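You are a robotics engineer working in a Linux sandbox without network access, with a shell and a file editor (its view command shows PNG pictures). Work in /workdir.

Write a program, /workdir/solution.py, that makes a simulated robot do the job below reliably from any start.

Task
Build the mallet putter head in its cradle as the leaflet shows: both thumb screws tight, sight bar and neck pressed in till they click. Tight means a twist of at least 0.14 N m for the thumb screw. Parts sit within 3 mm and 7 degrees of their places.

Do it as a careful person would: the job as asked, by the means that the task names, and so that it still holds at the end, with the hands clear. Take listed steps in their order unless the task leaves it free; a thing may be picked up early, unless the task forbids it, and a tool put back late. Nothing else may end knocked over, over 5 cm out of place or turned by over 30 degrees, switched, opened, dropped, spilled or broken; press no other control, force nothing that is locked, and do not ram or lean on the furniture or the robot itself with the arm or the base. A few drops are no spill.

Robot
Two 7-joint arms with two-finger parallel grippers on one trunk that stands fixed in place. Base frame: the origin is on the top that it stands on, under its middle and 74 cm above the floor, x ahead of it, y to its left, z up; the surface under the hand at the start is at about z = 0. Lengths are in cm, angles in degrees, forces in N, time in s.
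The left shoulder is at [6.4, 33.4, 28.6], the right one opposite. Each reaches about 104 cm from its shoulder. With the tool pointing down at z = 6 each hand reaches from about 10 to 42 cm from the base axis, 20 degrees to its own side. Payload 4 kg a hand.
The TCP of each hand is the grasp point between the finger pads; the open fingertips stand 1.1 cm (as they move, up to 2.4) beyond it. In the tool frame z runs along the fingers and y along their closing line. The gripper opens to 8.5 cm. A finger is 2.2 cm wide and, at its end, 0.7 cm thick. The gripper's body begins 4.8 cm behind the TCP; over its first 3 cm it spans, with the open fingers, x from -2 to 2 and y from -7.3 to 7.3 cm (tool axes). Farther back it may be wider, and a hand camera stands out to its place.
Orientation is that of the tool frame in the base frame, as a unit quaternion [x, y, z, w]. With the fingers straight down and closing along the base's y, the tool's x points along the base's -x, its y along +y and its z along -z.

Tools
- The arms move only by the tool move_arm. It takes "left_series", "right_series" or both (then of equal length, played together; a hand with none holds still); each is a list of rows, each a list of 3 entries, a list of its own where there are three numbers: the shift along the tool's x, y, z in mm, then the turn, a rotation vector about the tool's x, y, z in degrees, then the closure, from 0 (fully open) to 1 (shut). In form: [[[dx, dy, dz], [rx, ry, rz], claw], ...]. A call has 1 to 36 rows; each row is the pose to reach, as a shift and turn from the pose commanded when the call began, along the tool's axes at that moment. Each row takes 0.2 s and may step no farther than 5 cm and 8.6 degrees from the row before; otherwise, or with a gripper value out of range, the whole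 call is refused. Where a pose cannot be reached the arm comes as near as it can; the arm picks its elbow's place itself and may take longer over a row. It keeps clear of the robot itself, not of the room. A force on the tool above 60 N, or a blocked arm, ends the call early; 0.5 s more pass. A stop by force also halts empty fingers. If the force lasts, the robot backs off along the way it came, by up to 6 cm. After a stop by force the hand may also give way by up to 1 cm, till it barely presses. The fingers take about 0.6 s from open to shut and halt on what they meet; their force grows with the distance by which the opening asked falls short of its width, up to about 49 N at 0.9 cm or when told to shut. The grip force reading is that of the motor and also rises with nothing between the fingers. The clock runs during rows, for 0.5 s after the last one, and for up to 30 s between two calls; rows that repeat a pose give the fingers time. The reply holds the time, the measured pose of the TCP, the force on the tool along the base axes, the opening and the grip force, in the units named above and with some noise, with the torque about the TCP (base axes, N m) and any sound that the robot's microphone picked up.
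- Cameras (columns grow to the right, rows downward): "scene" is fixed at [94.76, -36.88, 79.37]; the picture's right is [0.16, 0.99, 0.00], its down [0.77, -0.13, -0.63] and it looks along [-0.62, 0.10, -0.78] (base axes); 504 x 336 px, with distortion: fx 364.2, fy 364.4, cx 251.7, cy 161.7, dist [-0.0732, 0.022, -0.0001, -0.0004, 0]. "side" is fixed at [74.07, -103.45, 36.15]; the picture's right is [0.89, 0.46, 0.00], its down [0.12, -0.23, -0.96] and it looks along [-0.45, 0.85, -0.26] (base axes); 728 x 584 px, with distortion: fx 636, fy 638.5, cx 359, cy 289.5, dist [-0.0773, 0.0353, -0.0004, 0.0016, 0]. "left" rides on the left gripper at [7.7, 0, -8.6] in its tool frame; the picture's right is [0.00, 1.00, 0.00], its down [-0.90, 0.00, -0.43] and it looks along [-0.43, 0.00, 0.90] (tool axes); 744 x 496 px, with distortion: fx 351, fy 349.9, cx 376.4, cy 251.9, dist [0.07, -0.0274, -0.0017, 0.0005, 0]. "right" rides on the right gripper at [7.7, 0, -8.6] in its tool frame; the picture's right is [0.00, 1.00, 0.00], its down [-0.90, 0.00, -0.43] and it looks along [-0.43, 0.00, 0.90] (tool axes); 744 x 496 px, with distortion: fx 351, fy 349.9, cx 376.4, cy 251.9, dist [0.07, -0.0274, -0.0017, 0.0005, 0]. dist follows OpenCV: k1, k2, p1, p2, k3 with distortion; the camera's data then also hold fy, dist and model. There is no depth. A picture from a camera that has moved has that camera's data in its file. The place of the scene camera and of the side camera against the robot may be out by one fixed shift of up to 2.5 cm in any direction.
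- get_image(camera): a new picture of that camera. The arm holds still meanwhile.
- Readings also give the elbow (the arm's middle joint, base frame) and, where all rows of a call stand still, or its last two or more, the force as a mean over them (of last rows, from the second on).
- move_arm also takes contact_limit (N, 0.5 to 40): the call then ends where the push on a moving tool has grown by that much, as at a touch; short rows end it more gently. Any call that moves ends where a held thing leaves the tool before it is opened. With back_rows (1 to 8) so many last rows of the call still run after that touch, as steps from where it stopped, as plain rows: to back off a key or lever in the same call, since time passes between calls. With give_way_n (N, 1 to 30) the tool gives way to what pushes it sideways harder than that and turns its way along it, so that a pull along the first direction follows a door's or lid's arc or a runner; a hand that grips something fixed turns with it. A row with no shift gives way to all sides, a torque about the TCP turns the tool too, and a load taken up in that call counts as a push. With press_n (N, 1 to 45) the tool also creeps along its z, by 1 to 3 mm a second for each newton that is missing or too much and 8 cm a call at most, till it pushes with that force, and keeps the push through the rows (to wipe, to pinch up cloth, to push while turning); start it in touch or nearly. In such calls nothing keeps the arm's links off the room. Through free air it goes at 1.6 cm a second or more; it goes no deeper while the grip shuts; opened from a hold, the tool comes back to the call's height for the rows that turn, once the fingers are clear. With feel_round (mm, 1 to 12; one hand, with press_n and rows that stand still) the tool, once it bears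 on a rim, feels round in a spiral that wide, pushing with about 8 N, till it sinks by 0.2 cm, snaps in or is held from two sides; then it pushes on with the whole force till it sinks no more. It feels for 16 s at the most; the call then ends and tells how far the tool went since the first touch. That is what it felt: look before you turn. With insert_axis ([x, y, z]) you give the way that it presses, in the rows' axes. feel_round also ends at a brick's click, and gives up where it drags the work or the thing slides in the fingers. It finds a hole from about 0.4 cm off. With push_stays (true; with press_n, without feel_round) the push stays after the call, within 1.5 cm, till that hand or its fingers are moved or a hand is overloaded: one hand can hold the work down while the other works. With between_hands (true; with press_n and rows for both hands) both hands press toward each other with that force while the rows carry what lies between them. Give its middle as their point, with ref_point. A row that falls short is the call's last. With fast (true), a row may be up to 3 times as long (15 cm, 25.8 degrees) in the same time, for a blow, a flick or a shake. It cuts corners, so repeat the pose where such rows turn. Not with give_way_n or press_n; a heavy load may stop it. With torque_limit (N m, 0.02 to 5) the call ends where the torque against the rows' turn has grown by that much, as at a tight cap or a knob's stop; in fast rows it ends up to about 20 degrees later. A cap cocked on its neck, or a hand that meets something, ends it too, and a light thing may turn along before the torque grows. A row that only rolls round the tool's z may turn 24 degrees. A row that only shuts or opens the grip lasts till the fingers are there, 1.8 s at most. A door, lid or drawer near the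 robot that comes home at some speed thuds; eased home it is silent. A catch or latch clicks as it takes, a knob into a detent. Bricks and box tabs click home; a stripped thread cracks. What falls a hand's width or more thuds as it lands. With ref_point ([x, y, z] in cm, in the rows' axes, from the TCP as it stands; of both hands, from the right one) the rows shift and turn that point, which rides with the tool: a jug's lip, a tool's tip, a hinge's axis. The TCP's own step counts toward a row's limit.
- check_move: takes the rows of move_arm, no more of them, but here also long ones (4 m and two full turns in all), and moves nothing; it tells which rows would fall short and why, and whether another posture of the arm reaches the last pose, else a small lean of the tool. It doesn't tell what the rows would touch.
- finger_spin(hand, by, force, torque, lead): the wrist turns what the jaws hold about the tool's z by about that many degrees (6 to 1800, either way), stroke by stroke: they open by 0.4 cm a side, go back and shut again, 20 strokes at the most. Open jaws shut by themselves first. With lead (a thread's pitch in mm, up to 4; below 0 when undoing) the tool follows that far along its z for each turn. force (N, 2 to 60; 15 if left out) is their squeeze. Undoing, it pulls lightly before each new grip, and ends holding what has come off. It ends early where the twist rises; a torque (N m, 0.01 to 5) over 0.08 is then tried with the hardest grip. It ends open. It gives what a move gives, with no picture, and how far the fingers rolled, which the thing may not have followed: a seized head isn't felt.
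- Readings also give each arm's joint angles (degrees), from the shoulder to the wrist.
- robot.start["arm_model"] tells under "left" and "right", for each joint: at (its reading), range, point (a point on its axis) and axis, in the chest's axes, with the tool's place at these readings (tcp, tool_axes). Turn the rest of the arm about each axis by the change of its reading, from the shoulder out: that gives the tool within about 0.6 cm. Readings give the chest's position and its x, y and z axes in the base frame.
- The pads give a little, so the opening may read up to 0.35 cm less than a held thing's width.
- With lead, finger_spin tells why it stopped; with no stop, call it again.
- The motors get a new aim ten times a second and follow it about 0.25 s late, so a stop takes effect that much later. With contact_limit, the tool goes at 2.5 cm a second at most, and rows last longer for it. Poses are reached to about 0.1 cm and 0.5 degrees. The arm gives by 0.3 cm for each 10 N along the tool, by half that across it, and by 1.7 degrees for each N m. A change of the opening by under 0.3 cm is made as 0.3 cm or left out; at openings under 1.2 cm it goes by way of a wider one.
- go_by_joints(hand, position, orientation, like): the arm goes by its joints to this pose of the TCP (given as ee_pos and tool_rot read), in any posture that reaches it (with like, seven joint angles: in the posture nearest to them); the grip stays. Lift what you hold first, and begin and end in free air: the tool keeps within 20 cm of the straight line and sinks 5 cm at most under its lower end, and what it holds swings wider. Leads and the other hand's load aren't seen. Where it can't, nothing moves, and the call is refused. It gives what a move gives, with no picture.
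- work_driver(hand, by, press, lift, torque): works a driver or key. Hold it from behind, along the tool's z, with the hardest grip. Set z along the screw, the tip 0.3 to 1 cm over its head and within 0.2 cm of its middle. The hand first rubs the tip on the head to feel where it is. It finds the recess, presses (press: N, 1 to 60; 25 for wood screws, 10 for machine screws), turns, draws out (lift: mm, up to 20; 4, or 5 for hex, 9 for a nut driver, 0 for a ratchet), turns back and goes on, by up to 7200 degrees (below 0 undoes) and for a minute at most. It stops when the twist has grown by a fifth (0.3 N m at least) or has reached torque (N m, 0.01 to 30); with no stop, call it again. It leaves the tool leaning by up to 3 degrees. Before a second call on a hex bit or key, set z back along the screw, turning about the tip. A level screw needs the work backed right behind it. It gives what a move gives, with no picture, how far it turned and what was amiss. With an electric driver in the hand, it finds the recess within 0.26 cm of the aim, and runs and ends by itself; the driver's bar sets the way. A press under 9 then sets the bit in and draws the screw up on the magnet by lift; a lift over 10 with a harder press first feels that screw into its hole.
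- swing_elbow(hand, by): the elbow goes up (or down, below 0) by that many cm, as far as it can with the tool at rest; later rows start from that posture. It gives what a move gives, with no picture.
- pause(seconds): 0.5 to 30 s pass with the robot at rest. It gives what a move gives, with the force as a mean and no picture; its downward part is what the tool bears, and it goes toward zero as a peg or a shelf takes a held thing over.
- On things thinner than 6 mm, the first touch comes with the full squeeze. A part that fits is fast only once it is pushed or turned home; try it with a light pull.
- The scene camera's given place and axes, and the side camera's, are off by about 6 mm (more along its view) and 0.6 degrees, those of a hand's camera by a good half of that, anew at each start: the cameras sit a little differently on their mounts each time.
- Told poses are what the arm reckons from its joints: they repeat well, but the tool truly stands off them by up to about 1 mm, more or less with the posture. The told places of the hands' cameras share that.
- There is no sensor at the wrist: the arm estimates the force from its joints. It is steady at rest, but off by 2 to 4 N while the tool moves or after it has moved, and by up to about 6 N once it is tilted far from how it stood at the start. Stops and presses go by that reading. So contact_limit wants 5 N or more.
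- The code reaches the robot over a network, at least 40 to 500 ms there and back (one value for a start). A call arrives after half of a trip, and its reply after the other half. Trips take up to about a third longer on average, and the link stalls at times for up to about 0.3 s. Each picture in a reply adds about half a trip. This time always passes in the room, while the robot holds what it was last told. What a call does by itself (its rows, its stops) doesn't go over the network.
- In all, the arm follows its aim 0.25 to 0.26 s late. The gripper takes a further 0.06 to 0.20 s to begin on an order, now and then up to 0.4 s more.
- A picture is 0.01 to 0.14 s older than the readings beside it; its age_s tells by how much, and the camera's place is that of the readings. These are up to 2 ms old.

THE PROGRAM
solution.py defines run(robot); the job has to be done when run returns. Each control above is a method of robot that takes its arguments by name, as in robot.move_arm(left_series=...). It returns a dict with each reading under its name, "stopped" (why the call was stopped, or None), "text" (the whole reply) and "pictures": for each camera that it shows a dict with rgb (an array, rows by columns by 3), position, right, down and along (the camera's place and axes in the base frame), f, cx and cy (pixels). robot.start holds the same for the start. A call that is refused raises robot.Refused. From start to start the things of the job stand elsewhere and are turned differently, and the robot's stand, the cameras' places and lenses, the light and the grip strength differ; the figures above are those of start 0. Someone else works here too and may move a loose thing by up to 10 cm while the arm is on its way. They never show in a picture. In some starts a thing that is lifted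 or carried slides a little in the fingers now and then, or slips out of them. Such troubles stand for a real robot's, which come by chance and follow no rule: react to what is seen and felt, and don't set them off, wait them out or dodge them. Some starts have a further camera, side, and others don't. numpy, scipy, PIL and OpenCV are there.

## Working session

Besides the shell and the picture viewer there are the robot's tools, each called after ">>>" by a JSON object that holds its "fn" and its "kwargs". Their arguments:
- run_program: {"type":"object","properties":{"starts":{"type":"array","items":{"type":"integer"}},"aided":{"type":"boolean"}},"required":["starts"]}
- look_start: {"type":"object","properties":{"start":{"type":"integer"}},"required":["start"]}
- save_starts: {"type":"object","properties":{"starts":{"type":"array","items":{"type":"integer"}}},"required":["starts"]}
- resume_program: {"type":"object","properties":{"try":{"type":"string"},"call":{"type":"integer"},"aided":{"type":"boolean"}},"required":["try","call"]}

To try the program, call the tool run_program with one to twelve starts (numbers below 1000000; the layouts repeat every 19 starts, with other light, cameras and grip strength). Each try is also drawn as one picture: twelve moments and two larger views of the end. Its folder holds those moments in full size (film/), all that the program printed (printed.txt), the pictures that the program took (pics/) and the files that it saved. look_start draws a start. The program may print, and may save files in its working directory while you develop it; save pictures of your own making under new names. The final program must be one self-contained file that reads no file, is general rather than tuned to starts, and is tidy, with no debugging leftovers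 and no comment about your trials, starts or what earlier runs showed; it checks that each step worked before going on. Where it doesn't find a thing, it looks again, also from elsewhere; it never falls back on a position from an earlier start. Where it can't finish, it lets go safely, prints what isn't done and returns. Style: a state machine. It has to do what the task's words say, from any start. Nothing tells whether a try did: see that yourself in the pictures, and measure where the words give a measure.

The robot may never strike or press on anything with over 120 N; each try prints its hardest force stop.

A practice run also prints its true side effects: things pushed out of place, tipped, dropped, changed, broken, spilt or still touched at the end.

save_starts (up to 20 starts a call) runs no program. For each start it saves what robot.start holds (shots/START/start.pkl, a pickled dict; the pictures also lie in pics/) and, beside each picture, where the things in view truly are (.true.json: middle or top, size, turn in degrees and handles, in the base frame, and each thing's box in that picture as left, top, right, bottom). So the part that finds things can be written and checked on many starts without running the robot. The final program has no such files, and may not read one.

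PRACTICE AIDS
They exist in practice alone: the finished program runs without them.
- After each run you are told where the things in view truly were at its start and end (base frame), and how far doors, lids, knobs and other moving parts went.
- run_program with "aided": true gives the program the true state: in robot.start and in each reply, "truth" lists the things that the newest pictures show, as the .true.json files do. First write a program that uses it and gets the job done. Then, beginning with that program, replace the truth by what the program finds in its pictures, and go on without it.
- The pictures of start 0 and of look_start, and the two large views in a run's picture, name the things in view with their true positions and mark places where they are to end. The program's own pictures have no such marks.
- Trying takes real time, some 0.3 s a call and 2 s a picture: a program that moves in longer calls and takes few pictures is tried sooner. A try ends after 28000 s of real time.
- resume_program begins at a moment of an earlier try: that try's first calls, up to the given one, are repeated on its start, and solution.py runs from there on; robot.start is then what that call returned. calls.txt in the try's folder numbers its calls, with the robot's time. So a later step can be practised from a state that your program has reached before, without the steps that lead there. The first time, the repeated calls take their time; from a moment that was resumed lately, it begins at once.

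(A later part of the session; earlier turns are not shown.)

View /workdir/runs/033_start124/film.png

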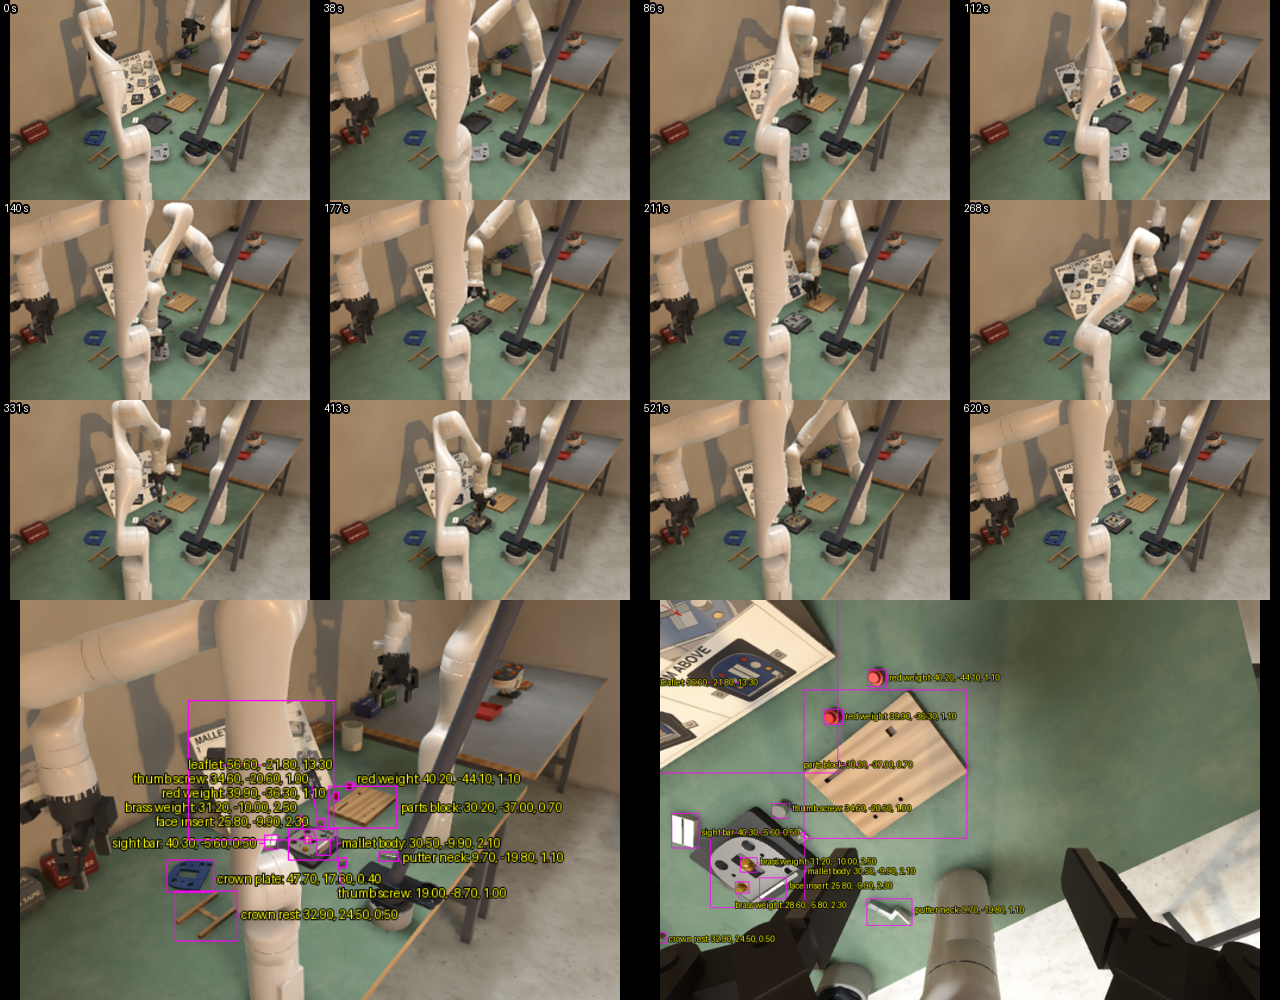

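```bash
cd /workdir && awk '/slipped/,/xxxx/' runs/033_start124/trace.txt | cut -c1-200 | head -170; cat dev/v1.py | head -40
```

```text
>> brass weight into the right front pocket: the brass weight slipped out of the fingers
CHOOSE t=327
SEARCH t=327
   #220 swing_elbow {'hand': 'left', 'by': 30} z17.29 F [-0.6, -0.3, 0.1] o 8.47  
   #221 pic
CHOOSE t=330
LOCATE t=330
   #224 pic
   #227 pic
    brass weight [31.42 -9.01 2.00|y90.5 t90.0] 0.49/0.66 s17 
PLAN t=340
>> brass weight into the right front pocket: no grip found for the brass weight
LOCATE t=340
   #232 swing_elbow {'hand': 'left', 'by': 30} z11.87 F [-0.3, -0.9, -1.3] o 8.47  
   #233 pic
   #236 pic
    brass weight [31.95 -9.75 1.10|y-2.7 t0.0] 0.40/0.52 s17 
PLAN t=356
    left w1.2 seat=True cost 1.3 n1 pick [ 50. -59.   5.   0.   0. -94.] place [ 52. -64.   5.   0.   0. -86.] [28.58 -14.05 1.08|y30.1 t0.0]
APPROACH t=356
   #242 pic
PICK t=365
   #243 move_arm {'contact_limit': 15} z7.13 F [-1.5, -2.1, 0.0] o 3.18  
   #244 move_arm {'contact_limit': 10} z5.09 F [-0.1, -2.1, -0.9] o 3.26  
>> brass weight into the right front pocket: the jaws have shut to 0.00 cm, but not on the brass weight as meant
LOCATE t=378
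   #254 swing_elbow {'hand': 'left', 'by': 30} z10.57 F [-1.7, -1.5, 0.3] o 8.51  
   #255 pic
   #260 swing_elbow {'hand': 'left', 'by': 30} z10.53 F [-0.9, -1.2, -2.2] o 8.51  
   #261 pic
    brass weight [31.81 -10.11 3.25|y-179.0 t180.0] 0.43/0.51 s17 
PLAN t=396
>> brass weight into the right front pocket: no grip found for the brass weight
DRAG t=396
   #267 move_arm {'contact_limit': 7} z5.94 F [0.5, -0.4, -1.0] o 0.0 STOP stopped in row 12 (left hand): the force on the tool changed by as much as was asked; the commanded pose now lies on the row'
   #268 move_arm {'contact_limit': 25} z5.68 F [0.3, -1.0, 0.3] o 0.0  
LOCATE t=414
    brass weight [28.72 -12.79 3.25|y-179.0 t180.0] 0.43/0.51 s17 
CHOOSE t=414
SEARCH t=414
   #272 pic
CHOOSE t=416
LOCATE t=416
   #277 pic
   #280 pic
    brass weight [30.83 -9.75 1.10|y2.6 t0.0] 0.45/0.52 s16 
PLAN t=431
    left w1.2 seat=True cost 1.3 n1 pick [  49.  -60.    5.   -0.   -0. -118.] place [  52.  -64.    5.    0.    0. -116.] [28.58 -14.05 1.08|y0.1 t0.0]
APPROACH t=431
   #286 pic
>> brass weight into the right front pocket: the brass weight does not lie as it did
LOCATE t=440
   #289 swing_elbow {'hand': 'left', 'by': 30} z12.12 F [1.3, -0.6, -1.4] o 8.47  
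   #290 pic
   #297 swing_elbow {'hand': 'left', 'by': 30} z11.46 F [-0.3, -1.4, -2.3] o 8.47  
   #298 pic
    brass weight [30.55 -9.42 2.00|y125.6 t90.0] 0.52/0.53 s17 
PLAN t=457
>> brass weight into the right front pocket: no grip found for the brass weight
DRAG t=457
   #305 swing_elbow {'hand': 'left', 'by': 30} z7.82 F [1.6, -0.6, -0.3] o 0.0  
   #306 move_arm {'contact_limit': 7} z5.96 F [-0.7, 0.2, 1.1] o 0.0 STOP stopped in row 11 (left hand): the force on the tool changed by as much as was asked; the commanded pose now lies on the row's
   #307 move_arm {'contact_limit': 25} z5.61 F [-0.3, -0.5, -0.7] o 0.0  
LOCATE t=478
   #311 pic
>> brass weight into the right front pocket: the brass weight is not where it was seen
    brass weight [28.55 -12.90 2.00|y125.6 t90.0] 0.52/0.53 s17 
CHOOSE t=480
LOCATE t=480
   #314 pic
>> brass weight into the right front pocket: the brass weight is not where it was seen
    brass weight [30.47 -18.24 1.20|y-10.1 t90.0] 0.48/0.50 s17 
CHOOSE t=497
LOCATE t=497
   #317 pic
   #324 pic
    brass weight [30.43 -11.19 2.00|y79.2 t90.0] 0.45/0.56 s18 
PLAN t=515
>> brass weight into the right front pocket: no grip found for the brass weight
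DRAG t=515
   #329 swing_elbow {'hand': 'right', 'by': 30} z7.83 F [-0.5, -2.4, 0.0] o 0.0  
   #330 move_arm {'contact_limit': 7} z5.93 F [0.1, -1.1, 0.5] o 0.0 STOP stopped in row 11 (right hand): the force on the tool changed by as much as was asked; the commanded pose now lies on the row'
   #331 move_arm {'contact_limit': 25} z5.61 F [0.0, -0.1, 0.3] o 0.0  
LOCATE t=534
   #335 pic
>> brass weight into the right front pocket: the brass weight is not where it was seen
    brass weight [29.70 -15.13 2.00|y79.2 t90.0] 0.45/0.56 s18 
CHOOSE t=535
LOCATE t=535
   #338 pic
   #341 swing_elbow {'hand': 'right', 'by': 30} z11.87 F [-0.8, -0.8, 0.3] o 8.51  
   #342 pic
    brass weight [30.70 -11.07 2.00|y-90.5 t90.0] 0.46/0.52 s18 
PLAN t=547
>> brass weight into the right front pocket: no grip found for the brass weight
DRAG t=547
   #347 move_arm {'contact_limit': 7} z5.91 F [0.4, -2.0, 0.4] o 0.0 STOP stopped in row 11 (right hand): the force on the tool changed by as much as was asked; the commanded pose now lies on the row'
   #348 move_arm {'contact_limit': 25} z5.58 F [1.0, -1.4, 0.1] o 0.0  
LOCATE t=564
   #352 pic
>> brass weight into the right front pocket: the brass weight is not where it was seen
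    brass weight [28.70 -14.50 2.00|y-90.5 t90.0] 0.46/0.52 s18 
CHOOSE t=566
LOCATE t=566
   #355 pic
   #358 pic
    brass weight [31.15 -10.33 1.10|y0.8 t0.0] 0.39/0.47 s18 
PLAN t=577
    right w1.2 seat=True cost 1.5 n1 pick [ 34.  42.   5.   0.  -0. -11.] place [ 29.  40.   5.   0.  -0. -10.] [28.58 -14.05 1.08|y-149.9 t0.0]
APPROACH t=577
   #364 pic
PICK t=587
   #365 move_arm {'contact_limit': 15} z7.23 F [0.9, -0.8, 1.5] o 3.26  
   #366 move_arm {'contact_limit': 10} z5.07 F [0.7, -0.6, 1.2] o 3.26  
>> brass weight into the right front pocket: the jaws have shut to 0.00 cm, but not on the brass weight as meant
LOCATE t=600
   #376 pic
   #379 pic
    brass weight [31.10 -9.80 3.25|y178.6 t180.0] 0.42/0.68 s18 
PLAN t=610
>> brass weight into the right front pocket: no grip found for the brass weight
GIVE_UP t=610
>> Not done: brass weight into the right front pocket; red weight into the left rear pocket; red weight into the right rear pocket; crown plate on to the body; left thumb screw in and tight; right thu
"""python3 dev/v1.py RUN:call ... -> tmp/x.png: pictures with the hidden mask dimmed (RUN:call:x,y,z:half zooms)"""
import sys; sys.path.insert(0,'/workdir/dev')
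from dv import *
ims=[]; cache={}
for a in sys.argv[1:]:
    run,call,*rest=a.split(':')
    if run not in cache: cache[run]={v.call:v for v in replay_views(run)}
    v=cache[run][int(call)]
    if rest:
        h=int(rest[1]) if len(rest)>1 else 60
        im=overlay(v,[],[float(x) for x in rest[0].split(',')],h,180/h)
    else:
        im=v.rgb.copy(); im[~v.clear]=im[~v.clear]//2+np.array([60,0,0],np.uint8); cv2.putText(im,v.name,(2,12),0,.42,(255,255,0))
    ims.append(im)
save('tmp/x.png',ims,2 if ims[0].shape[1]>400 else 4)
```

```bash
cd /workdir && cat src/20_models.py src/55_scene.py
```

```text
# ------------------------------------------------------------------------------------------------
# The things of the job
# ------------------------------------------------------------------------------------------------

class Pinch:
    """Where the pads may meet a part.  point: the middle between the two patches that they may
    touch; patch: half its width and height; axis: that of the part along which the jaws shut;
    width: that of the part there."""

    def __init__(self, point, patch, axis, width, cost=0.0):
        facing = {"x": turn(z=90), "y": turn(), "z": turn(x=90)}[axis]
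        self.frame, self.patch = shift(*point) @ facing, patch
        self.width, self.cost = width, cost


class Kind:
    """A sort of thing.  colour: of the faces that point up.  rests: how it can lie on a flat top,
    the usual way first; it may be put down in the first few (stands).  spins: the turns that
    leave it looking the same.  sink: how deep the fingers set it into its seat."""

    def __init__(self, name, solid, colour, rests=(np.eye(4),), spins=(0,), pinches=(), sink=0.0,
                 stands=1):
        self.name, self.solid, self.colour = name, solid, colour
        self.pinches, self.sink, self.stands = pinches, sink, stands
        self.spins = np.array([turn(z=spin) for spin in spins])
        self.round, self.grey = len(spins) > 4, colour in ("steel", "white", "ivory")
        self.rests = []
        for rest in rests:
            corners, centre = apply(rest, solid.corners), apply(rest, solid.centre)
            self.rests.append(shift(-centre[0], -centre[1], -corners[:, 2].min()) @ rest)
        points = solid.edges()[0][:, 0]
        points = points[np.unique(np.round(points / 0.6), axis=0, return_index=True)[1]]
        self.balls = np.c_[points, np.zeros(len(points))]
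        self.size = np.ptp(apply(self.rests[0], solid.corners), axis=0)

    def yaws(self, rest, step):
        """The turns worth telling apart when it lies like this."""
        if abs(rest[2, 2]) < 0.99:
            return range(0, 360, step)
        return [0] if self.round else range(0, 360 // len(self.spins), step)

    def alike(self, pose, model):
        """Of the poses that look like the pose, the one that is turned most like the model."""
        if self.round:
            turned = swung(model, 2, pose[:3, 2])
            return pose_of(turned[:3, :3], pose[:3, 3])
        return min(pose @ self.spins, key=lambda other: difference(other, model)[1])

    def mismatch(self, pose, model):
        """Distance and angle between two poses, as far as they show."""
        middle = shift(*self.solid.centre)
        return difference(self.alike(pose, model) @ middle, model @ middle)


FRONT_POCKETS = ((-4.1, -1.8), (4.1, -1.8))
REAR_POCKETS = ((-3.1, 2.8), (3.1, 2.8))
SCREW_HOLES = ((-3.3, 0.5), (3.3, 0.5))
SOCKET = (4.0, -3.7)
BLOCK_SOCKET = (4.5, 3.9)
BLOCK_SLOT = (-5.0, 4.05)
BLOCK_HOLES = ((-6.0, -4.15), (-1.0, -4.15))
ALL_ROUND = range(0, 360, 15)


def keyed_square(half, x=0.0, y=0.0):
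    return np.array([(1, -1), (1, 1), (-0.35, 1), (-1, 0.35), (-1, -1)]) * half + (x, y)


def weight_kind(name, colour):
    return Kind(name, Solid([rod(0.9, 0, 1.35), rod(0.61, 1.35, 2.15)], step=0.18), colour,
                (np.eye(4), turn(y=90), turn(y=180)), ALL_ROUND,
                [Pinch((0, 0, 1.8), (0.05, 0.35), "y", 1.22),
                 Pinch((0, 0, 0.9), (0.05, 0.45), "y", 1.8),
                 Pinch((0, 0, 1.075), (0.4, 0.4), "z", 2.15, 1.0)], sink=1.4, stands=2)


CRADLE = Kind("cradle", Solid(
    [box(-7.19, 7.19, -6.68, 6.68, 0, 1.6, 0.8), box(-9.33, 9.33, -1.66, 0.67, 0, 0.45)]
    + [rod(0.46, 0.45, 0.8, x, -0.45) for x in (-8.43, 8.43)],
    [Prism(dee(5.7, -5.2, -1.3, 5.2, 2.8), 0.8, 1.6)]), "black")
CRADLE_RIM = [(x, y, 1.6) for t in np.linspace(-6, 6, 9) for x, y in ((t, 6), (t, -6), (6.5, t), (-6.5, t))]

LEAFLET = Kind("leaflet", Solid(
    [Prism([(-9.65, 0), (9.65, 0), (4.2, 26.5)], -21, 21, turn(y=90) @ turn(z=90))], step=1.0), "white")

BLOCK = Kind("parts block", Solid(
    [box(-9.5, 9.5, -6.5, 6.5, 0, 1.4, 0.3)],
    [box(-0.57, 0.57, -0.57, 0.57, 0.2, 1.4, frame=shift(*BLOCK_SOCKET)),
     box(-2.78, 2.78, -0.29, 0.29, 0.2, 1.4, frame=shift(*BLOCK_SLOT))]
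    + [rod(0.33, 0.2, 1.4, *place) for place in BLOCK_HOLES]), "wood")

REST = Kind("crown rest", Solid(
    [box(-6.2, 6.2, 3.1, 4.1, 0, 1), box(-6.2, 6.2, -4.1, -3.1, 0, 1), box(-0.5, 0.5, -3.5, 3.5, 0, 0.6)]),
    "wood", spins=(0, 180))

BODY = Kind("mallet body", Solid(
    [Prism(dee(5.6, -4.42, -1.3, 5.1, 2.8), 0, 1.8), box(-5.6, 5.6, -5.1, -4.42, 0, 2.6, 0.2)],
    [box(-2.77, 2.77, -4.95, -4.39, 0.4, 2.6), box(-2.42, 2.42, -5.1, -4.95, 0.4, 2.6),
     box(-2.3, 2.3, -6, -3.5, 1.82, 3),
     box(-1.2, 1.2, -1.9, 2.7, 0.4, 1.8, 0.3), Prism(keyed_square(0.55, *SOCKET), 0.4, 1.8)]
    + [rod(0.95, 0.4, 1.8, *place) for place in FRONT_POCKETS + REAR_POCKETS]
    + [rod(0.325, 0.5, 1.8, *place) for place in SCREW_HOLES]), "steel",
    pinches=[Pinch((x, -0.2, 1.2), (1, 0.6), "x", 4.4) for x in (-3.4, 3.4)], sink=0.8)

CROWN = Kind("crown plate", Solid(
    [Prism(dee(5.6, -4.32, -1.3, 5.08, 2.8), 0, 0.8)],
    [box(-1.51, 1.51, -2.21, 3.01, 0, 0.8, 0.15), box(3.41, 4.6, -4.4, -3.1, 0, 0.8)]
    + [rod(0.75, 0, 0.8, *place) for place in FRONT_POCKETS + REAR_POCKETS]
    + [rod(0.38, 0, 0.8, *place) for place in SCREW_HOLES]), "blue",
    pinches=[Pinch((x, -0.5, 0.45), (1, 0.35), "x", 4.09) for x in (-3.555, 3.555)]
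    + [Pinch((0, 4.045, 0.45), (1, 0.35), "y", 2.07, 1.0)])

INSERT = Kind("face insert", Solid(
    [Prism([(2.7, 2.2), (-2.7, 2.2), *rectangle(-2.7, 2.7, 0, 2.2, 0.12)[8:]], -0.24, 0.24, turn(x=90))],
    step=0.1), "ivory", (np.eye(4), turn(x=90)), (0, 180),
    [Pinch((0, 0, 1.8), (1, 0.4), "y", 0.48), Pinch((0, 0, 1.7), (0.24, 0.5), "x", 5.4, 1.0)], sink=1.4)

BRASS = weight_kind("brass weight", "brass")

RED = weight_kind("red weight", "red")

SCREW = Kind("thumb screw", Solid([rod(0.3, 0, 1.1), rod(0.99, 1.1, 2.05)], step=0.18), "steel",
             (np.eye(4), turn(y=90), turn(y=180), turn(y=57.5), turn(y=119)), ALL_ROUND,
             [Pinch((0, 0, 1.6), (0.05, 0.45), "y", 2.0), Pinch((0, 0, 0.55), (0.05, 0.5), "y", 0.6, 0.3)],
             sink=0.8, stands=2)

BAR = Kind("sight bar", Solid([box(-1.45, 1.45, -2.55, 2.55, 0, 1, 0.1)],
                              [box(-0.1, 0.1, -2.42, 2.42, 0.97, 1)], step=0.18), "white",
           (np.eye(4), turn(y=90), turn(y=180)), (0, 180),
           [Pinch((0, 0, 0.6), (1, 0.4), "x", 2.9), Pinch((0, 0, 0.6), (1, 0.4), "y", 5.1)],
           sink=0.4, stands=2)

HOSEL = shift(-0.09, -1.31, 5.0) @ turn(y=20)
NECK = Kind("putter neck", Solid(
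    [Prism(keyed_square(0.5), 0, 1.8), box(-0.66, 0.66, -0.67, 0.67, 1.8, 4.8),
     box(-0.66, 0.66, -1.97, 0.67, 4.23, 5.21), rod(0.6, 0, 3.1, frame=HOSEL)],
    [rod(0.46, 3.07, 3.1, frame=HOSEL)], step=0.18), "steel",
    (turn(y=-90), turn(x=-90), turn(y=81), turn(x=70.7)),
    pinches=[Pinch((0, -0.65, 4.7), (0.64, 0.5), "y", 2.7),
             Pinch((0, 0, 4.5), (0.6, 0.7), "x", 1.4, 1.0),
             Pinch((0, -1.7, 4.6), (0.25, 0.35), "x", 1.4, 1.5),
             Pinch((0, 0, 2.9), (0.6, 1.0), "y", 1.4, 0.7),
             Pinch((0.64, -1.31, 7.0), (0.1, 0.8), "y", 1.22, 2.0)], sink=1.8)

STOCK = {CRADLE: 1, BLOCK: 1, BODY: 1, CROWN: 1, REST: 1, BRASS: 2, RED: 2, BAR: 1, NECK: 1, SCREW: 2,
         INSERT: 1}
CARRIERS = [CRADLE, BLOCK, BODY, CROWN, REST]
LIKELY, CLEAR, SURE = 0.42, 0.57, 0.66
PATIENCE = 4
FIRM = (0.5, 0.5, 0.02, 0.02, 0.02, 12)
SHAKY = (0.3, 0.3, 0.03, 6, 6, 8)
LOOSE = (0.5, 0.5, 0.5, 8, 8, 12)

POLE = Solid([rod(4.9, 0, 8), box(-12, 7.5, -3.3, 3.3, 7.5, 11.5),
              rod(2.4, 0, 120, frame=shift(0.5, 0, 10) @ turn(y=-16))])
BASE_CLEARANCE = 5.9
ARM_BASE = Solid([rod(4.8, 0, 2.9), rod(BASE_CLEARANCE, 2.9, 14)])


class Thing:
    """matches: how well the points on its edges agreed with the pictures; colour: how well that did.
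    scale: their pixels to the cm.  spread: how freely it was fitted; FIRM where it lies flat on
    something, SHAKY in a hole, and LOOSE otherwise.  footing: how far it seemed to float or be sunk.
    placed: whether the robot itself has set it down there.  visits: how often the robot has gone
    for it without getting hold of it."""

    def __init__(self, kind, pose, spread=FIRM):
        self.kind, self.solid, self.pose, self.spread = kind, kind.solid, pose, spread
        self.matches, self.colour, self.scale, self.footing = np.zeros(1), 0.0, 0.0, 0.0
        self.seated = self.held = self.placed = False
        self.visits = 0

    def adopt(self, reading):
        self.pose, self.spread, self.footing = reading.pose, reading.spread, reading.footing
        self.matches, self.colour, self.scale = reading.matches, reading.colour, reading.scale

    @property
    def centre(self):
        return apply(self.pose, self.solid.centre)

    @property
    def edges(self):
        return self.matches.mean()

    @property
    def score(self):
        return np.sqrt(self.edges * max(self.colour, 0.0))

    @property
    def credit(self):
        """How far to believe in it: less than its score if seen from afar, or often gone for in vain."""
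        return 1.0 if self.seated else self.score - 0.09 * (self.scale < 10) - 0.25 * (self.visits >= PATIENCE)

    @property
    def usual(self):
        """Whether it lies the usual way up."""
        return angle_between(self.pose[2, :3], self.kind.rests[0][2, :3]) < 35

    @property
    def merit(self):
        """For choosing between readings of one picture: how many edges it explains, how well edges
        and colour agree, and doubts about its footing, a lean, and unusual ways of lying seen from afar."""
        doubt = 0.5 * np.clip(self.footing - 0.12, 0, 0.25) + (0 if self.usual else 0.6 / max(self.scale, 1))
        if self.spread is LOOSE:
            doubt += 0.02 if self.kind is CROWN else 0.04
        return np.log(np.maximum([len(self.matches), self.edges, self.colour], 0.05)) @ (0.35, 0.45, 0.25) - doubt

    def height(self, places):
        """How high it stands at the places (x, y); -inf beside it."""
        back = inverse(self.pose)
        starts = apply(back, lifted(places, 20.0))
        return 20 - self.solid.hit(starts, np.tile(-back[:3, 2], (len(starts), 1)))

    def gap(self, other):
        """How far it is from another thing; below zero where they cut into each other."""
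        return min(a.solid.distance(apply(inverse(a.pose) @ b.pose, points)).min()
                   for a, b in ((self, other), (other, self))
                   for points in [np.vstack([b.solid.centre, b.solid.edges()[0][:, 0]])])

    def overlaps(self, other, margin=-0.2):
        return self.gap(other) < margin


# ------------------------------------------------------------------------------------------------
# Keeping clear of things
# ------------------------------------------------------------------------------------------------

# The heights to which a way rises at its start (None: only as it goes) and its end, and its bow.
ROUTE_SHAPES = ((0, 0, 0), (0, 0, -10), (11, 11, 0), (0, 0, 8), (None, 0, 8), (11, 11, -14), (31, 31, 0),
                (31, 31, -15))


def ball_gap(balls, others):
    """The least gap between balls (pose, ball, 4) and others (the same, or one set for all)."""
    others = others.reshape((-1,) + others.shape[-2:])
    squares = ((balls[..., :3] ** 2).sum(-1)[:, :, None] + (others[..., :3] ** 2).sum(-1)[:, None]
               - 2 * balls[..., :3] @ others[..., :3].transpose(0, 2, 1))
    gaps = np.sqrt(np.maximum(squares, 0)) - balls[:, :, None, 3] - others[:, None, :, 3]
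    return gaps.min((1, 2))


class Router:
    """Finds ways for an arm while the other one stands still."""

    def __init__(self, scene, arm, other_balls):
        self.scene, self.chain, self.other_balls = scene, arm.chain, other_balls

    def gaps(self, track, poses, balls, ignore):
        """At each pose, the gap round the hand (given as balls) and the gap round the arm."""
        hand = carried(poses, balls)
        links = np.array([self.chain.link_balls(joints) for joints in track])
        arm = np.min([self.scene.gap(links[:, 7:], ignore),
                      ball_gap(np.concatenate([hand, links[:, 6:]], 1), self.other_balls) - 0.5,
                      ball_gap(hand, links[:, :13])], axis=0)
        return self.scene.gap(hand, ignore), arm

    def straight(self, joints, poses, ignore=()):
        """The joint angles at the end of a short way close to the work, or None."""
        track = self.chain.follow(joints, poses)
        if track is None or self.gaps(track, poses, HAND_BALLS, ignore)[1].min() < 0:
            return None
        return track[-1]

    def route(self, joints, start, goal, balls, ignore=(), floor=0.0):
        """A way through free air and the joint angles at its end, or None.  The balls cover the
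        hand and its load; between the ends they keep above the floor."""
        lows = [(lambda at: (at[0, :, 2] - at[0, :, 3]).min())(carried(pose, balls))
                for pose in (start, goal)]
        roll = self.chain.to_polar(goal)[5] - self.chain.to_polar(start)[5]
        windings = [0] if abs(roll) < 100 else [0, -360 * np.sign(roll)]
        for (*heights, bow), winding in itertools.product(ROUTE_SHAPES, windings):
            top, end = (pose if height is None else raised(pose, max(max(height, floor) - low, 0))
                        for pose, low, height in zip((start, goal), lows, heights))
            poses = line(start, top) + self.chain.sweep(top, end, winding, bow) + line(end, goal)
            poses = [b for a, b in zip([start] + poses, poses) if not np.allclose(a, b)] or [goal]
            hand = self.scene.gap(carried([start] + poses, balls), ignore)
            if hand[1:].min() < min(1.0, self.scene.margin, hand[0] - 0.1, max(hand[-1] - 0.1, 0.2)):
                continue
            track = self.chain.follow(joints, poses)
            if track is not None:
                arm = self.gaps([joints] + track, [start] + poses, balls, ignore)[1]
                if arm[1:].min() >= min(0.0, arm[0] - 0.1) and arm[-1] >= 0:
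                    return poses, track[-1]
        return None
```

```bash
cd /workdir && export OMP_NUM_THREADS=1 OPENBLAS_NUM_THREADS=1; P=31.2,-10,2.5:55; python3 dev/v1.py 033_start124:224:$P 033_start124:227:$P 033_start124:233:$P 033_start124:236:$P 033_start124:242:$P 033_start124:255:$P 033_start124:261:$P 033_start124:277:$P 033_start124:280:$P 033_start124:317:$P 033_start124:358:$P 033_start124:379:$P; cat src/40_find.py
```

```text
# ------------------------------------------------------------------------------------------------
# The scene: what stands where
# ------------------------------------------------------------------------------------------------

WORK_DEPTH = 38.0
WIDE_MARGIN, NARROW_MARGIN = 1.5, 0.3
CELL = 0.35
TABLE = np.stack(np.meshgrid(np.arange(-12, 82, CELL), np.arange(-72, 62, CELL)), -1)
NECK_BERTHS = [flat(*BLOCK_SOCKET, 0.2, yaw) for yaw in (0, 90, 180, 270)]
BERTHS = {INSERT: [shift(*BLOCK_SLOT, 0.2)],
          NECK: [berth @ shift(z=0.6) @ turn(*lean) @ shift(z=-0.6)
                 for berth in NECK_BERTHS for lean in ((0, 0), (5, 0), (4, 4))],
          SCREW: [shift(*place, 0.3) for place in BLOCK_HOLES]}
ASKEW = {INSERT: [shift(0, -4.67) @ turn(z=side) @ shift(2.77 - 2.2 / np.tan(np.radians(lean)), 0, 0.4)
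                  @ turn(y=-lean) @ shift(2.7) for side in (0, 180) for lean in (26, 29, 33, 38, 45, 54, 65, 78, 90)],
         CROWN: [shift(z=2.2) @ turn(*lean) for lean in ((5, 0), (-5, 0), (0, 4), (0, -4))]}
LEANS = {BAR: ((0, 25), (0, -25), (15, 0), (-15, 0)), INSERT: ((0, 18), (0, -18))}


def sharpest(views, point, count):
    """The views that show a point largest."""
    views = [view for view in views if view.shows(view.project(point))]
    return sorted(views, key=lambda view: np.linalg.norm(view.eye - point))[:count]


def blobs(image, size):
    return cv2.GaussianBlur(image, (0, 0), size) - cv2.GaussianBlur(image, (0, 0), 2 * size)


def fill_cells(cells, prisms, pose, value):
    for prism in prisms:
        outline = (apply(pose, prism.corners)[:, :2] - TABLE[0, 0]) / CELL
        cv2.fillConvexPoly(cells, cv2.convexHull(np.rint(outline).astype(np.int32)), value)


def distances_in(cells):
    """For each of the marked cells, how far it is to an unmarked one."""
    return CELL * cv2.distanceTransform(cells.astype(np.uint8), cv2.DIST_L2, 5)


class Scene:
    """The things on the table, as far as they are known.  phantoms: those that were not there
    when they were looked at again.  bases: where the arms stand on it.  margin: how far to keep
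    from tall things."""

    def __init__(self):
        self.things, self.phantoms, self.bases, self.margin = [], [], [], WIDE_MARGIN
        self.table = np.zeros(TABLE.shape[:2], bool)
        self.mat = np.zeros(TABLE.shape[:2], np.float32)

    def all(self, kind):
        return [thing for thing in self.things if thing.kind is kind]

    def first(self, kind):
        return next(iter(self.all(kind)), None)

    def missing(self):
        return [kind for kind, count in STOCK.items() if len(self.all(kind)) < count]

    def wanted(self, kind):
        """How many of the kind are still to be seen clearly."""
        return STOCK[kind] - sum(thing.credit > CLEAR for thing in self.all(kind))

    def lacks_parts(self):
        """Whether a part is missing, or is in doubt."""
        return (any(kind.pinches for kind in self.missing())
                or any(thing.visits >= PATIENCE and thing.credit < CLEAR for thing in self.loose()))

    def loose(self):
        return [thing for thing in self.things if thing.kind.pinches and not thing.seated]

    def forget(self, thing, scale):
        """Gives up a thing as false, along with dim readings there of up to that scale."""
        thing.scale = scale
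        self.things.remove(thing)
        self.phantoms.append(thing)

    def refutes(self, reading):
        """Whether a dim reading is no better than one there that has proved false."""
        return any(phantom.kind is reading.kind and np.linalg.norm(phantom.centre - reading.centre) < 2
                   and reading.credit < CLEAR and reading.scale < 1.1 * phantom.scale
                   for phantom in self.phantoms)

    def around(self, thing, reach):
        return [other for other in self.things if other is not thing and other.kind is not LEAFLET
                and np.linalg.norm(other.centre - thing.centre)
                < other.solid.radius + thing.solid.radius + reach]

    def berths(self, kind):
        """The poses of a thing of this kind in the holes of the parts block."""
        return [block.pose @ berth for block in self.all(BLOCK) for berth in BERTHS.get(kind, ())]

    def in_block(self, thing):
        return any(difference(berth, thing.pose)[0] < 0.7 for berth in self.berths(thing.kind))

    def lies_plainly(self, thing):
        """Whether one picture is enough to tell how it lies."""
        on_mat = apply(thing.pose, thing.solid.corners)[:, 2].min() < 0.2 and thing.footing < 0.25
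        return thing.spread is FIRM and (on_mat or thing.kind in CARRIERS) or self.in_block(thing)

    def depth(self, points):
        """How far points are behind the cradle, towards the wall."""
        cradle = self.first(CRADLE)
        return apply(inverse(cradle.pose), points)[..., 1] if cradle else np.zeros(points.shape[:-1])

    def height(self, places, kind):
        """How high the things that could carry one of this kind stand at the places (x, y)."""
        heights = np.zeros(places.shape[:-1])
        carriers = CARRIERS[:CARRIERS.index(kind) if kind in CARRIERS else None]
        for thing in self.things:
            if thing.seated or thing.kind in carriers and not thing.held:
                near = np.linalg.norm(places - thing.centre[:2], axis=-1) < thing.solid.radius
                if near.any():
                    heights[near] = np.maximum(heights[near], thing.height(places[near]))
        return heights

    def gap(self, balls, ignore=()):
        """For each set of balls (pose, ball, 4), the least gap to the table and what is on it.
        Gaps over 2 count as 2.  The wall behind the leaflet counts as well."""
        centres, radii = balls[..., :3].reshape(-1, 3), balls[..., 3].reshape(-1)
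        gaps = np.minimum(centres[:, 2] - radii, 2.0)
        solids = [(thing.solid, thing.pose, self.margin * (thing.kind is LEAFLET))
                  for thing in self.things if thing not in ignore]
        solids += [(POLE, np.eye(4), self.margin / 2)] + [(ARM_BASE, shift(*base), 0) for base in self.bases]
        for solid, pose, margin in solids:
            corners = apply(pose, solid.corners)
            near = np.flatnonzero(centres[:, 2] - radii < corners[:, 2].max() + 2 + margin)
            for axis in (0, 1):
                reach = radii[near] + 2 + margin
                near = near[(centres[near, axis] + reach > corners[:, axis].min())
                            & (centres[near, axis] - reach < corners[:, axis].max())]
            if len(near):
                distance = solid.distance(apply(inverse(pose), centres[near]))
                gaps[near] = np.minimum(gaps[near], distance - radii[near] - margin)
        gaps = np.minimum(gaps, WORK_DEPTH - self.depth(centres) - radii)
        return gaps.reshape(balls.shape[:2]).min(1)

    def note_mat(self, views):
        """Keeps track of the cells where the bare mat shows.  The table is convex, and reaches as
        far as its mat has been seen."""
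        votes = sum(sample(np.where(view.coloured("mat"), 1, -1).astype(np.float32) * view.clear,
                           view.project(lifted(TABLE, 0.0))) for view in views)
        self.mat = np.where(np.abs(votes) > 0.5, 0.6 * self.mat + votes, self.mat)
        cells = cv2.erode((votes > 0.5).astype(np.uint8), np.ones((7, 7), np.uint8)) | self.table
        if cells.any():
            self.table = cv2.fillConvexPoly(cells, cv2.convexHull(cv2.findNonZero(cells)), 1) > 0

    def room(self, but):
        """For each cell of the table, how far it is to anything but that thing and the bare mat."""
        bare = cv2.medianBlur((self.table & (self.mat >= 0)).astype(np.uint8), 5)
        fill_cells(bare, [rod(but.solid.radius + 1, 0, 1)], shift(*but.centre), 1)
        fill_cells(bare, POLE.add[:2], np.eye(4), 0)
        for thing in self.things:
            if thing is not but:
                fill_cells(bare, thing.solid.add, thing.pose, 0)
        return distances_in(bare)

    def clutter(self):
        """For each cell of the table, how far it is to anything unknown that is too large to be a small part."""
        strange = (self.mat < 0).astype(np.uint8)
        for thing in self.things:
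            fill_cells(strange, thing.solid.add, thing.pose, 0)
        return distances_in(distances_in(strange) < 2.8) - 2.8

    def evidence(self, view, colour, but=None):
        """For each pixel 1 if it has the colour, -1 if it has another, and 0 if that tells
        nothing.  What known things show of themselves never counts for the colour."""
        plain = np.where(view.coloured(colour), 1, -1).astype(np.float32)
        evidence = plain.copy()
        for thing in sorted(self.things, key=lambda thing: CARRIERS.index(thing.kind) if thing.kind in CARRIERS else 9):
            cover = view.silhouette(thing.solid, thing.pose)
            if thing is but or not cover.any():
                continue
            area = cv2.dilate(cover, np.ones((17, 17) if thing.kind is LEAFLET else (5, 5), np.uint8)) > 0
            own = area & view.coloured(thing.kind.colour)
            if thing.kind is CRADLE:
                top = view.silhouette(Solid(CRADLE.solid.add[:1]), thing.pose) > 0
                grey, light = view.coloured("steel"), view.colours[1]
                evidence[area & grey & ~top] = 0
                evidence[top & grey & (light < view.typical_light(apply(thing.pose, CRADLE_RIM)) + 0.5)] = -1
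            elif thing.kind is BODY and thing.seated and colour == "ivory":
                evidence[cover > 0] = view.warmth(cover > 0, view.scale(thing.centre))[cover > 0]
            elif thing.kind is BODY:
                evidence[own & (plain > 0)] = 0
            elif thing.kind in CARRIERS:
                evidence[cover > 0] = plain[cover > 0]
                evidence[own] = -1
            else:
                evidence[area if thing.kind is LEAFLET else own] = 0
        return evidence * view.clear


class Search:
    """Looks for things of one kind in some views; but: a known thing that is sought anew."""

    def __init__(self, scene, kind, views, but=None):
        self.scene, self.kind, self.views, self.but = scene, kind, views, but
        self.evidence = {view: scene.evidence(view, kind.colour, but) for view in views}

    def places(self):
        """Where there is about the right amount of the kind's colour, likeliest first."""
        kind = self.kind
        points = lifted(TABLE, self.scene.height(TABLE, kind) + kind.size[2].clip(0, 2) * 0.6)
        total, weights = np.zeros(TABLE.shape[:2]), np.full(TABLE.shape[:2], 1e-9)
        for view, evidence in self.evidence.items():
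            values = sample(evidence, view.project(points))
            weight = np.abs(values) * (40 / np.linalg.norm(points - view.eye, axis=-1)) ** 4
            total, weights = total + weight * (values > 0), weights + weight
        size = max(0.4 * kind.solid.radius, 0.7) / CELL
        footprint = np.zeros((101, 101), np.float32)
        for prism in kind.solid.add:
            outline = apply(kind.rests[0], prism.corners)[:, :2] / CELL + 50
            cv2.fillConvexPoly(footprint, cv2.convexHull(np.rint(outline).astype(np.int32)), 1)
        response = blobs((total / weights).astype(np.float32), size) / blobs(footprint, size).max()
        peaks = response >= cv2.dilate(response, np.ones((2 * int(size) + 1,) * 2, np.uint8))
        peaks &= (response > 0.25) & (weights > 0.1) & self.scene.table & (self.scene.depth(points) < 32)
        if kind not in CARRIERS:
            peaks &= self.scene.clutter() > 1.5
        for base in self.scene.bases:
            peaks &= np.linalg.norm(TABLE - base[:2], axis=-1) > 6.5
        return TABLE[peaks][np.argsort(np.abs(np.log(response[peaks])))]

    def outline_match(self, pose, views, patches, place, cell):
        """How well the outline of the thing, shifted to its best place, matches the patches of
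        colour that the views show round the place; and the pose so shifted.  Grey sides count
        for little, as they may mirror the mat."""
        height, total = apply(pose, self.kind.solid.centre)[2], 0
        for view, patch in zip(views, patches):
            whole, top = np.zeros((2, 45, 45), np.uint8)
            for prism in self.kind.solid.add:
                rays = apply(pose, prism.corners) - view.eye
                shadow = view.eye + rays * (height - view.eye[2]) / rays[:, 2:]
                outline = np.rint(16 * ((shadow[:, :2] - place) / cell + 22)).astype(np.int32)
                cv2.fillConvexPoly(whole, cv2.convexHull(outline), 1, shift=4)
                cv2.fillConvexPoly(top, cv2.convexHull(outline[rays[:, 2] >= np.median(rays[:, 2])]), 1, shift=4)
            inside = top + 0.2 * whole if self.kind.grey else whole
            ring = cv2.dilate(whole, np.ones((5, 5), np.uint8)) - whole
            template = (inside / inside.sum() - ring / ring.sum()).astype(np.float32)
            total = total + cv2.matchTemplate(patch, template, cv2.TM_CCORR) / len(views) / 2
        _, score, _, best = cv2.minMaxLoc(total)
        return score, shift(*cell * (np.array(best) - 9)) @ pose

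    def outlines(self, place, count):
        """The resting poses near a place whose outlines match the colour best; each way of lying
        gets its turn before a second guess at another."""
        kind, cell = self.kind, self.kind.solid.radius / 13
        offsets = cell * np.stack(np.meshgrid(*[np.arange(-31, 32)] * 2), -1)
        ground = self.scene.height(place + offsets[23:40:4, 23:40:4], kind).round(1)
        levels = np.unique(np.quantile(ground, (0.1, 0.6, 1), method="nearest"))
        views, ranked = sharpest(self.views, np.r_[place, 1.0], 2), []
        for level, rest in itertools.product(levels if views else (), kind.rests):
            points = lifted(place + offsets, level + apply(rest, kind.solid.centre)[2])
            patches = [sample(self.evidence[view], view.project(points)) for view in views]
            matches = [self.outline_match(flat(*place, level, yaw) @ rest, views, patches, place, cell)
                       for yaw in kind.yaws(rest, 12)]
            chosen = []
            for score, pose in sorted(matches, key=lambda match: -match[0]):
                if score > 0.3 and len(chosen) < 4 and all(kind.mismatch(pose, other)[1] > 25 for other in chosen):
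                    ranked.append((score - 0.06 * len(chosen), pose))
                    chosen.append(pose)
        ranked.sort(key=lambda match: -match[0])
        return [pose for score, pose in ranked[:count] if score > ranked[0][0] - 0.3]

    def leaning(self, pose):
        """The pose, lowered on to whatever is under it so that its middle comes lowest."""
        centre = apply(pose, self.kind.solid.centre)
        points = apply(pose, self.kind.balls[:, :3]) - centre
        ground = self.scene.height(centre[:2] + 0.9 * points[:, :2], self.kind)
        height, slope_x, slope_y = linprog(
            [1, 0, 0], -np.c_[np.ones(len(points)), points[:, :2]], points[:, 2] - ground,
            bounds=[(0, None), (-0.7, 0.7), (-0.7, 0.7)]).x
        lean = swung(shift(*centre[:2], height), 2, (-slope_x, -slope_y, 1))
        return lean @ shift(*-centre) @ pose

    def grounded(self, pose, eye):
        """The pose, moved along the line of sight till it touches what is under it."""
        centre = apply(pose, self.kind.solid.centre)
        points = apply(pose, np.vstack([self.kind.solid.corners, self.kind.balls[:, :3]]))
        ground = self.scene.height(0.1 * centre[:2] + 0.9 * points[:, :2], self.kind)
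        return shift(*(centre - eye) * (points[:, 2] - ground).min() / (eye - centre)[2]) @ pose

    def tipped(self, thing, lean):
        """The thing's pose if it shows in the same place, but leans by these angles."""
        middle = shift(*thing.solid.centre)
        eye = min((view.eye for view in self.views), key=lambda eye: np.linalg.norm(eye - thing.centre))
        return self.grounded(thing.pose @ middle @ turn(*lean) @ inverse(middle), eye)

    def agreement(self, pose, views, others):
        """How well the colour fills the outline of the thing at this pose, and ends there."""
        inner, outer = [], []
        for view in views:
            pixels = view.project(apply(pose, self.kind.solid.corners))
            low, high = pixels.min(0), pixels.max(0)
            step = max((high - low).max() / 40, 1.0)
            grid = np.stack(np.meshgrid(*[np.arange(a - 4 * step, b + 4 * step, step)
                                          for a, b in zip(low, high)]), -1)
            rays = view.rays(grid)
            depths = [thing.solid.hit(apply(inverse(thing.pose), view.eye[None]),
                                      rays @ thing.pose[:3, :3]).reshape(grid.shape[:2])
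                      for thing in [Thing(self.kind, pose)] + others]
            inside = np.isfinite(depths[0]) & (depths[0] <= np.min(depths, axis=0) + 0.1)
            near = cv2.dilate(inside.astype(np.uint8), np.ones((7, 7), np.uint8)) > 0
            values = sample(self.evidence[view], grid)
            over = view.eye + depths[0][inside, None] * rays[inside.ravel()] + 0.1 * UP
            upward = np.clip(10 * self.kind.solid.distance(apply(inverse(pose), over)), 0.2, 1)
            inner.append(np.maximum(values[inside], -upward if self.kind.grey else -1))
            outer.append(values[near & np.isinf(depths[0])])
        inner, outer = np.concatenate(inner), np.concatenate(outer)
        return (inner.sum() / (0.7 * np.abs(inner).sum() + 0.3 * len(inner) + 1)
                - outer.sum() / (0.7 * np.abs(outer).sum() + 0.3 * len(outer) + 1)) / 2

    def measure(self, pose, spread, error):
        """The thing near a pose that may be off by so many cm, fitted to the edges and rated."""
        thing = Thing(self.kind, pose, spread)
        views = sharpest(self.views, thing.centre, 3)
        if views:
            others = [other for other in self.scene.around(thing, 0.5) if other is not self.but]
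            thing.scale = views[0].scale(thing.centre)
            thing.matches = fit_edges([thing], views, spread, reaches_for(error, thing.scale), others)
            if spread is LOOSE:
                thing.pose = self.grounded(thing.pose, views[0].eye)
                thing.matches = fit_edges([thing], views, (0.5, 0.5, 0.04, 3, 3, 5), (3, 2, 2), others)
            if self.kind not in CARRIERS:
                thing.footing = abs(min([apply(thing.pose, thing.solid.corners)[:, 2].min()] + [
                    thing.gap(other) for other in others if other.seated or other.kind in CARRIERS]))
            shown = max(view.share_shown(thing) for view in views)
            thing.colour = self.agreement(thing.pose, views, others) * np.interp(shown, (0.3, 0.75), (0, 1))
        return thing

    def in_berths(self, place=None):
        """Readings of the holes of the parts block that are meant for the kind, or of those near a place."""
        return [self.measure(pose, SHAKY if self.kind is NECK else FIRM, 0.4) for pose in self.scene.berths(self.kind)
                if place is None or np.linalg.norm(pose[:2, 3] - place) < self.kind.solid.radius]

    def examine(self, place):
        """The best reading of what lies at a place."""
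        kind, error = self.kind, 0.25 + 0.09 * self.kind.solid.radius
        best = max(self.in_berths(place) + [Thing(kind, shift(*place))], key=lambda thing: thing.merit)
        if best.score > SURE:
            return best
        found = [self.measure(pose, FIRM, error) for pose in self.outlines(place, 4 if kind in CARRIERS else 9)]
        found.sort(key=lambda thing: -thing.merit)
        best = max(found[:1] + [best], key=lambda thing: thing.merit)
        if kind.pinches and found:
            usual = [thing for thing in found if thing.usual][:1]
            starts = [pose for thing in dict.fromkeys(found[:2] + usual) for pose in [self.leaning(thing.pose)]
                      if kind.mismatch(pose, thing.pose)[1] > 6]
            if best.edges < 0.75:
                starts += [self.tipped(thing, lean) for thing in usual for lean in LEANS.get(kind, ())]
            found += [self.measure(pose, LOOSE, error) for pose in starts + [best.pose] * (kind in (CROWN, BAR))]
        return max([best] + found + self.askew(place), key=lambda thing: thing.merit)

    def askew(self, place):
        """Readings, near a place, of a part with one end in its seat on the body and the other up."""
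        poses = [body.pose @ pose for body in self.scene.all(BODY) if body.seated for pose in ASKEW.get(self.kind, ())]
        return [self.measure(pose, SHAKY, 0.3) for pose in poses if np.linalg.norm(pose[:2, 3] - place) < 4]

    def candidates(self, wanted):
        """Readings of the likely places, till enough of them are beyond doubt."""
        found = self.in_berths()
        for place in self.places()[:wanted + 8]:
            sure = [thing for thing in found if thing.score > SURE]
            if len(sure) >= wanted:
                break
            if not any(np.linalg.norm(thing.centre[:2] - place) < self.kind.solid.radius for thing in sure):
                found.append(self.examine(place))
        return [thing for thing in found if thing.score > LIKELY]


def find_things(scene, views):
    """Adds to the scene the missing things that the views show, large ones first.  A thing that
    has been seen only dimly gives way to a better find."""
    scene.note_mat(views)
    groups = [[kind] for kind in CARRIERS] + [[kind for kind in STOCK if kind not in CARRIERS]]
    for kinds in groups:
        found = [thing for kind in kinds if scene.wanted(kind)
                 for thing in Search(scene, kind, views).candidates(scene.wanted(kind))]
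        added = []
        for thing in sorted(found, key=lambda thing: -thing.score - 0.01 * thing.solid.radius):
            rivals = added + scene.all(thing.kind) + [other for other in scene.loose() if other.score > thing.score
                                                      and other.kind not in CARRIERS and thing.kind not in CARRIERS]
            if scene.refutes(thing) or any(thing.overlaps(other) for other in rivals):
                continue
            if thing.kind not in scene.missing():
                weakest = min(scene.all(thing.kind), key=lambda other: other.credit)
                if weakest.credit > min(CLEAR, thing.credit - 0.05):
                    continue
                scene.things.remove(weakest)
            added.append(thing)
            scene.things.append(thing)
        if kinds == [CRADLE]:
            if CRADLE in scene.missing():
                return
            if not scene.first(LEAFLET):
                scene.things.append(find_leaflet(scene, views))


def review_things(scene, views, point):
    """Measures anew the loose things round a point, and forgets the parts that are not there.
    A stand may be hidden by what lies on it, so it is only doubted."""
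    view = views[-1]
    for thing in sorted(scene.things, key=lambda thing: -thing.solid.radius):
        if (thing.seated or thing.held or thing.kind is LEAFLET or view.share_shown(thing) < 0.7
                or not view.shows(view.project(thing.centre))
                or np.linalg.norm(thing.centre - point) > 15 + thing.solid.radius):
            continue
        search = Search(scene, thing.kind, views, thing)
        fresh = search.measure(thing.pose, thing.spread, 0.4)
        if fresh.score < SURE or fresh.scale > 1.25 * thing.scale:
            rival = search.examine(thing.centre[:2])
            fresh = rival if rival.merit > fresh.merit + 0.04 * thing.placed else fresh
        if fresh.score < LIKELY and thing.kind.pinches:
            scene.forget(thing, view.scale(thing.centre))
        elif fresh.score < LIKELY:
            thing.colour, thing.scale = 0.4, 0.0
        elif fresh.scale > 0.8 * thing.scale or np.linalg.norm(fresh.centre - thing.centre) > 0.5:
            thing.adopt(fresh)


class Imprint:
    """The edges of a thing just where one picture shows them, and where it does not, as the model
    has them.  It stands in for the thing's solid."""

    def __init__(self, thing, view, others, centre):
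        points, pixels, normals = view.model_edges(thing.solid, thing.pose)
        offsets, strength = view.find_edges(pixels, normals, 2.5)
        world = apply(thing.pose, points)
        plain = (edge_trust(strength) > 0.3) & ~view.hidden(world, others)
        pixels = pixels + (plain * offsets)[:, None] * normals
        depths = np.linalg.norm(world - view.eye, axis=1)[:, None]
        here, beside = (apply(inverse(thing.pose), view.eye + depths * view.rays(at))
                        for at in (pixels, pixels + normals[:, ::-1] * (-1, 1)))
        self.points, self.tangents, self.centre = here, unit(beside - here), centre

    def visible_edges(self, _):
        return self.points, self.tangents


class Hold:
    """A part in the fingers.  pose: the part's in the tool frame.  amiss: whether the picture shows
    that it is not where the grip should have it."""

    def __init__(self, kind, pose, view, others):
        """view: a picture taken as the jaws have just shut.  others: things that may hide the part."""
        self.kind, self.pads = kind, shift(z=tip_reach(view.opening) - 0.4)
        part = self.fit(kind.solid, pose, view, (0.15, 0.03, 0.04, 1, 2, 1), others)
        self.pose, self.amiss = inverse(view.tool) @ part.pose, len(part.matches) > 10 and part.edges < 0.18
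        self.imprint = Imprint(part, view, others, (inverse(self.pose) @ self.pads)[:3, 3])

    def fit(self, solid, pose, view, spread, others=()):
        part = Thing(self.kind, view.tool @ pose)
        part.solid = solid
        reaches = reaches_for(0.2, view.scale(part.centre))
        part.matches = fit_edges([part], [view], spread, reaches, others, view.tool[:3, :3])
        return part

    def support(self, part, view, doubt):
        """How many points of the imprint the picture bears out at the part's pose, less a doubt
        about a long slide.  Edges that run along the pads tell little about that."""
        _, pixels, normals = view.model_edges(self.imprint, part.pose)
        distance, angle = difference(inverse(self.pose) @ self.pads, inverse(part.pose) @ view.tool @ self.pads)
        return (view.match_edges(pixels, normals, 1.6) @ (0.15 + np.abs(normals[:, 1]))
                - doubt * ((distance / 0.4) ** 2 + (angle / 8) ** 2))

    def follow(self, view, knocked):
        """Finds out from a later picture whether the part has slid between the pads, and how.
        That takes less proof when the part has knocked against something."""
        doubt, widest = (0.25, 20) if knocked else (1.0, 10)
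        starts = [self.pads @ shift(*-drop * view.tool[2, :3] * (1, 0, 1)) @ turn(y=angle) @ inverse(self.pads)
                  @ self.pose for drop in (0, 0.3, -0.3 if knocked else 0.6) for angle in range(-widest, widest + 1, 5)]
        firm = self.fit(self.imprint, self.pose, view, (0.02, 0.02, 0.02, 0.3, 0.3, 0.3))
        slid = max((self.fit(self.imprint, start, view, (0.12, 0.02, 0.25, 1, 5, 1)) for start in starts),
                   key=lambda part: self.support(part, view, doubt))
        held = self.support(firm, view, 0.0)
        if self.support(slid, view, doubt) > held + doubt * (2 + 0.05 * held):
            self.pose = inverse(view.tool) @ slid.pose


def find_leaflet(scene, views):
    """The leaflet stands behind the cradle: print within the rim of its front, and none without."""
    front = shift(y=-9.65) @ turn(x=-27.6)
    along, up = np.linspace(-20, 20, 15), np.linspace(1, 22, 6)
    inside = apply(front, [(x, 0, 0.8) for x in along] + [(x, 0, z) for x in (-20.2, 20.2) for z in up])
    outside = np.vstack([[(x, -10.8, 0) for x in along],
                         apply(front, [(x, 0, z) for x in (-22, 22) for z in up])])
    points, signs = np.vstack([inside, outside]), np.repeat([1, -1], len(inside))
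    maps = [(view, scene.evidence(view, "print")) for view in views]
    cradle = scene.first(CRADLE).pose

    def rate(guesses):
        world = carried([cradle @ flat(x, y, 0, yaw) for x, y, yaw in guesses], np.c_[points, signs])
        return sum(sample(evidence, view.project(world[..., :3])) @ signs for view, evidence in maps)

    x, y, yaw = climb(rate, (-30, 15, -30), (30, 40, 30), (3, 0.8, 2))
    return Thing(LEAFLET, cradle @ flat(x, y, 0, yaw))
```

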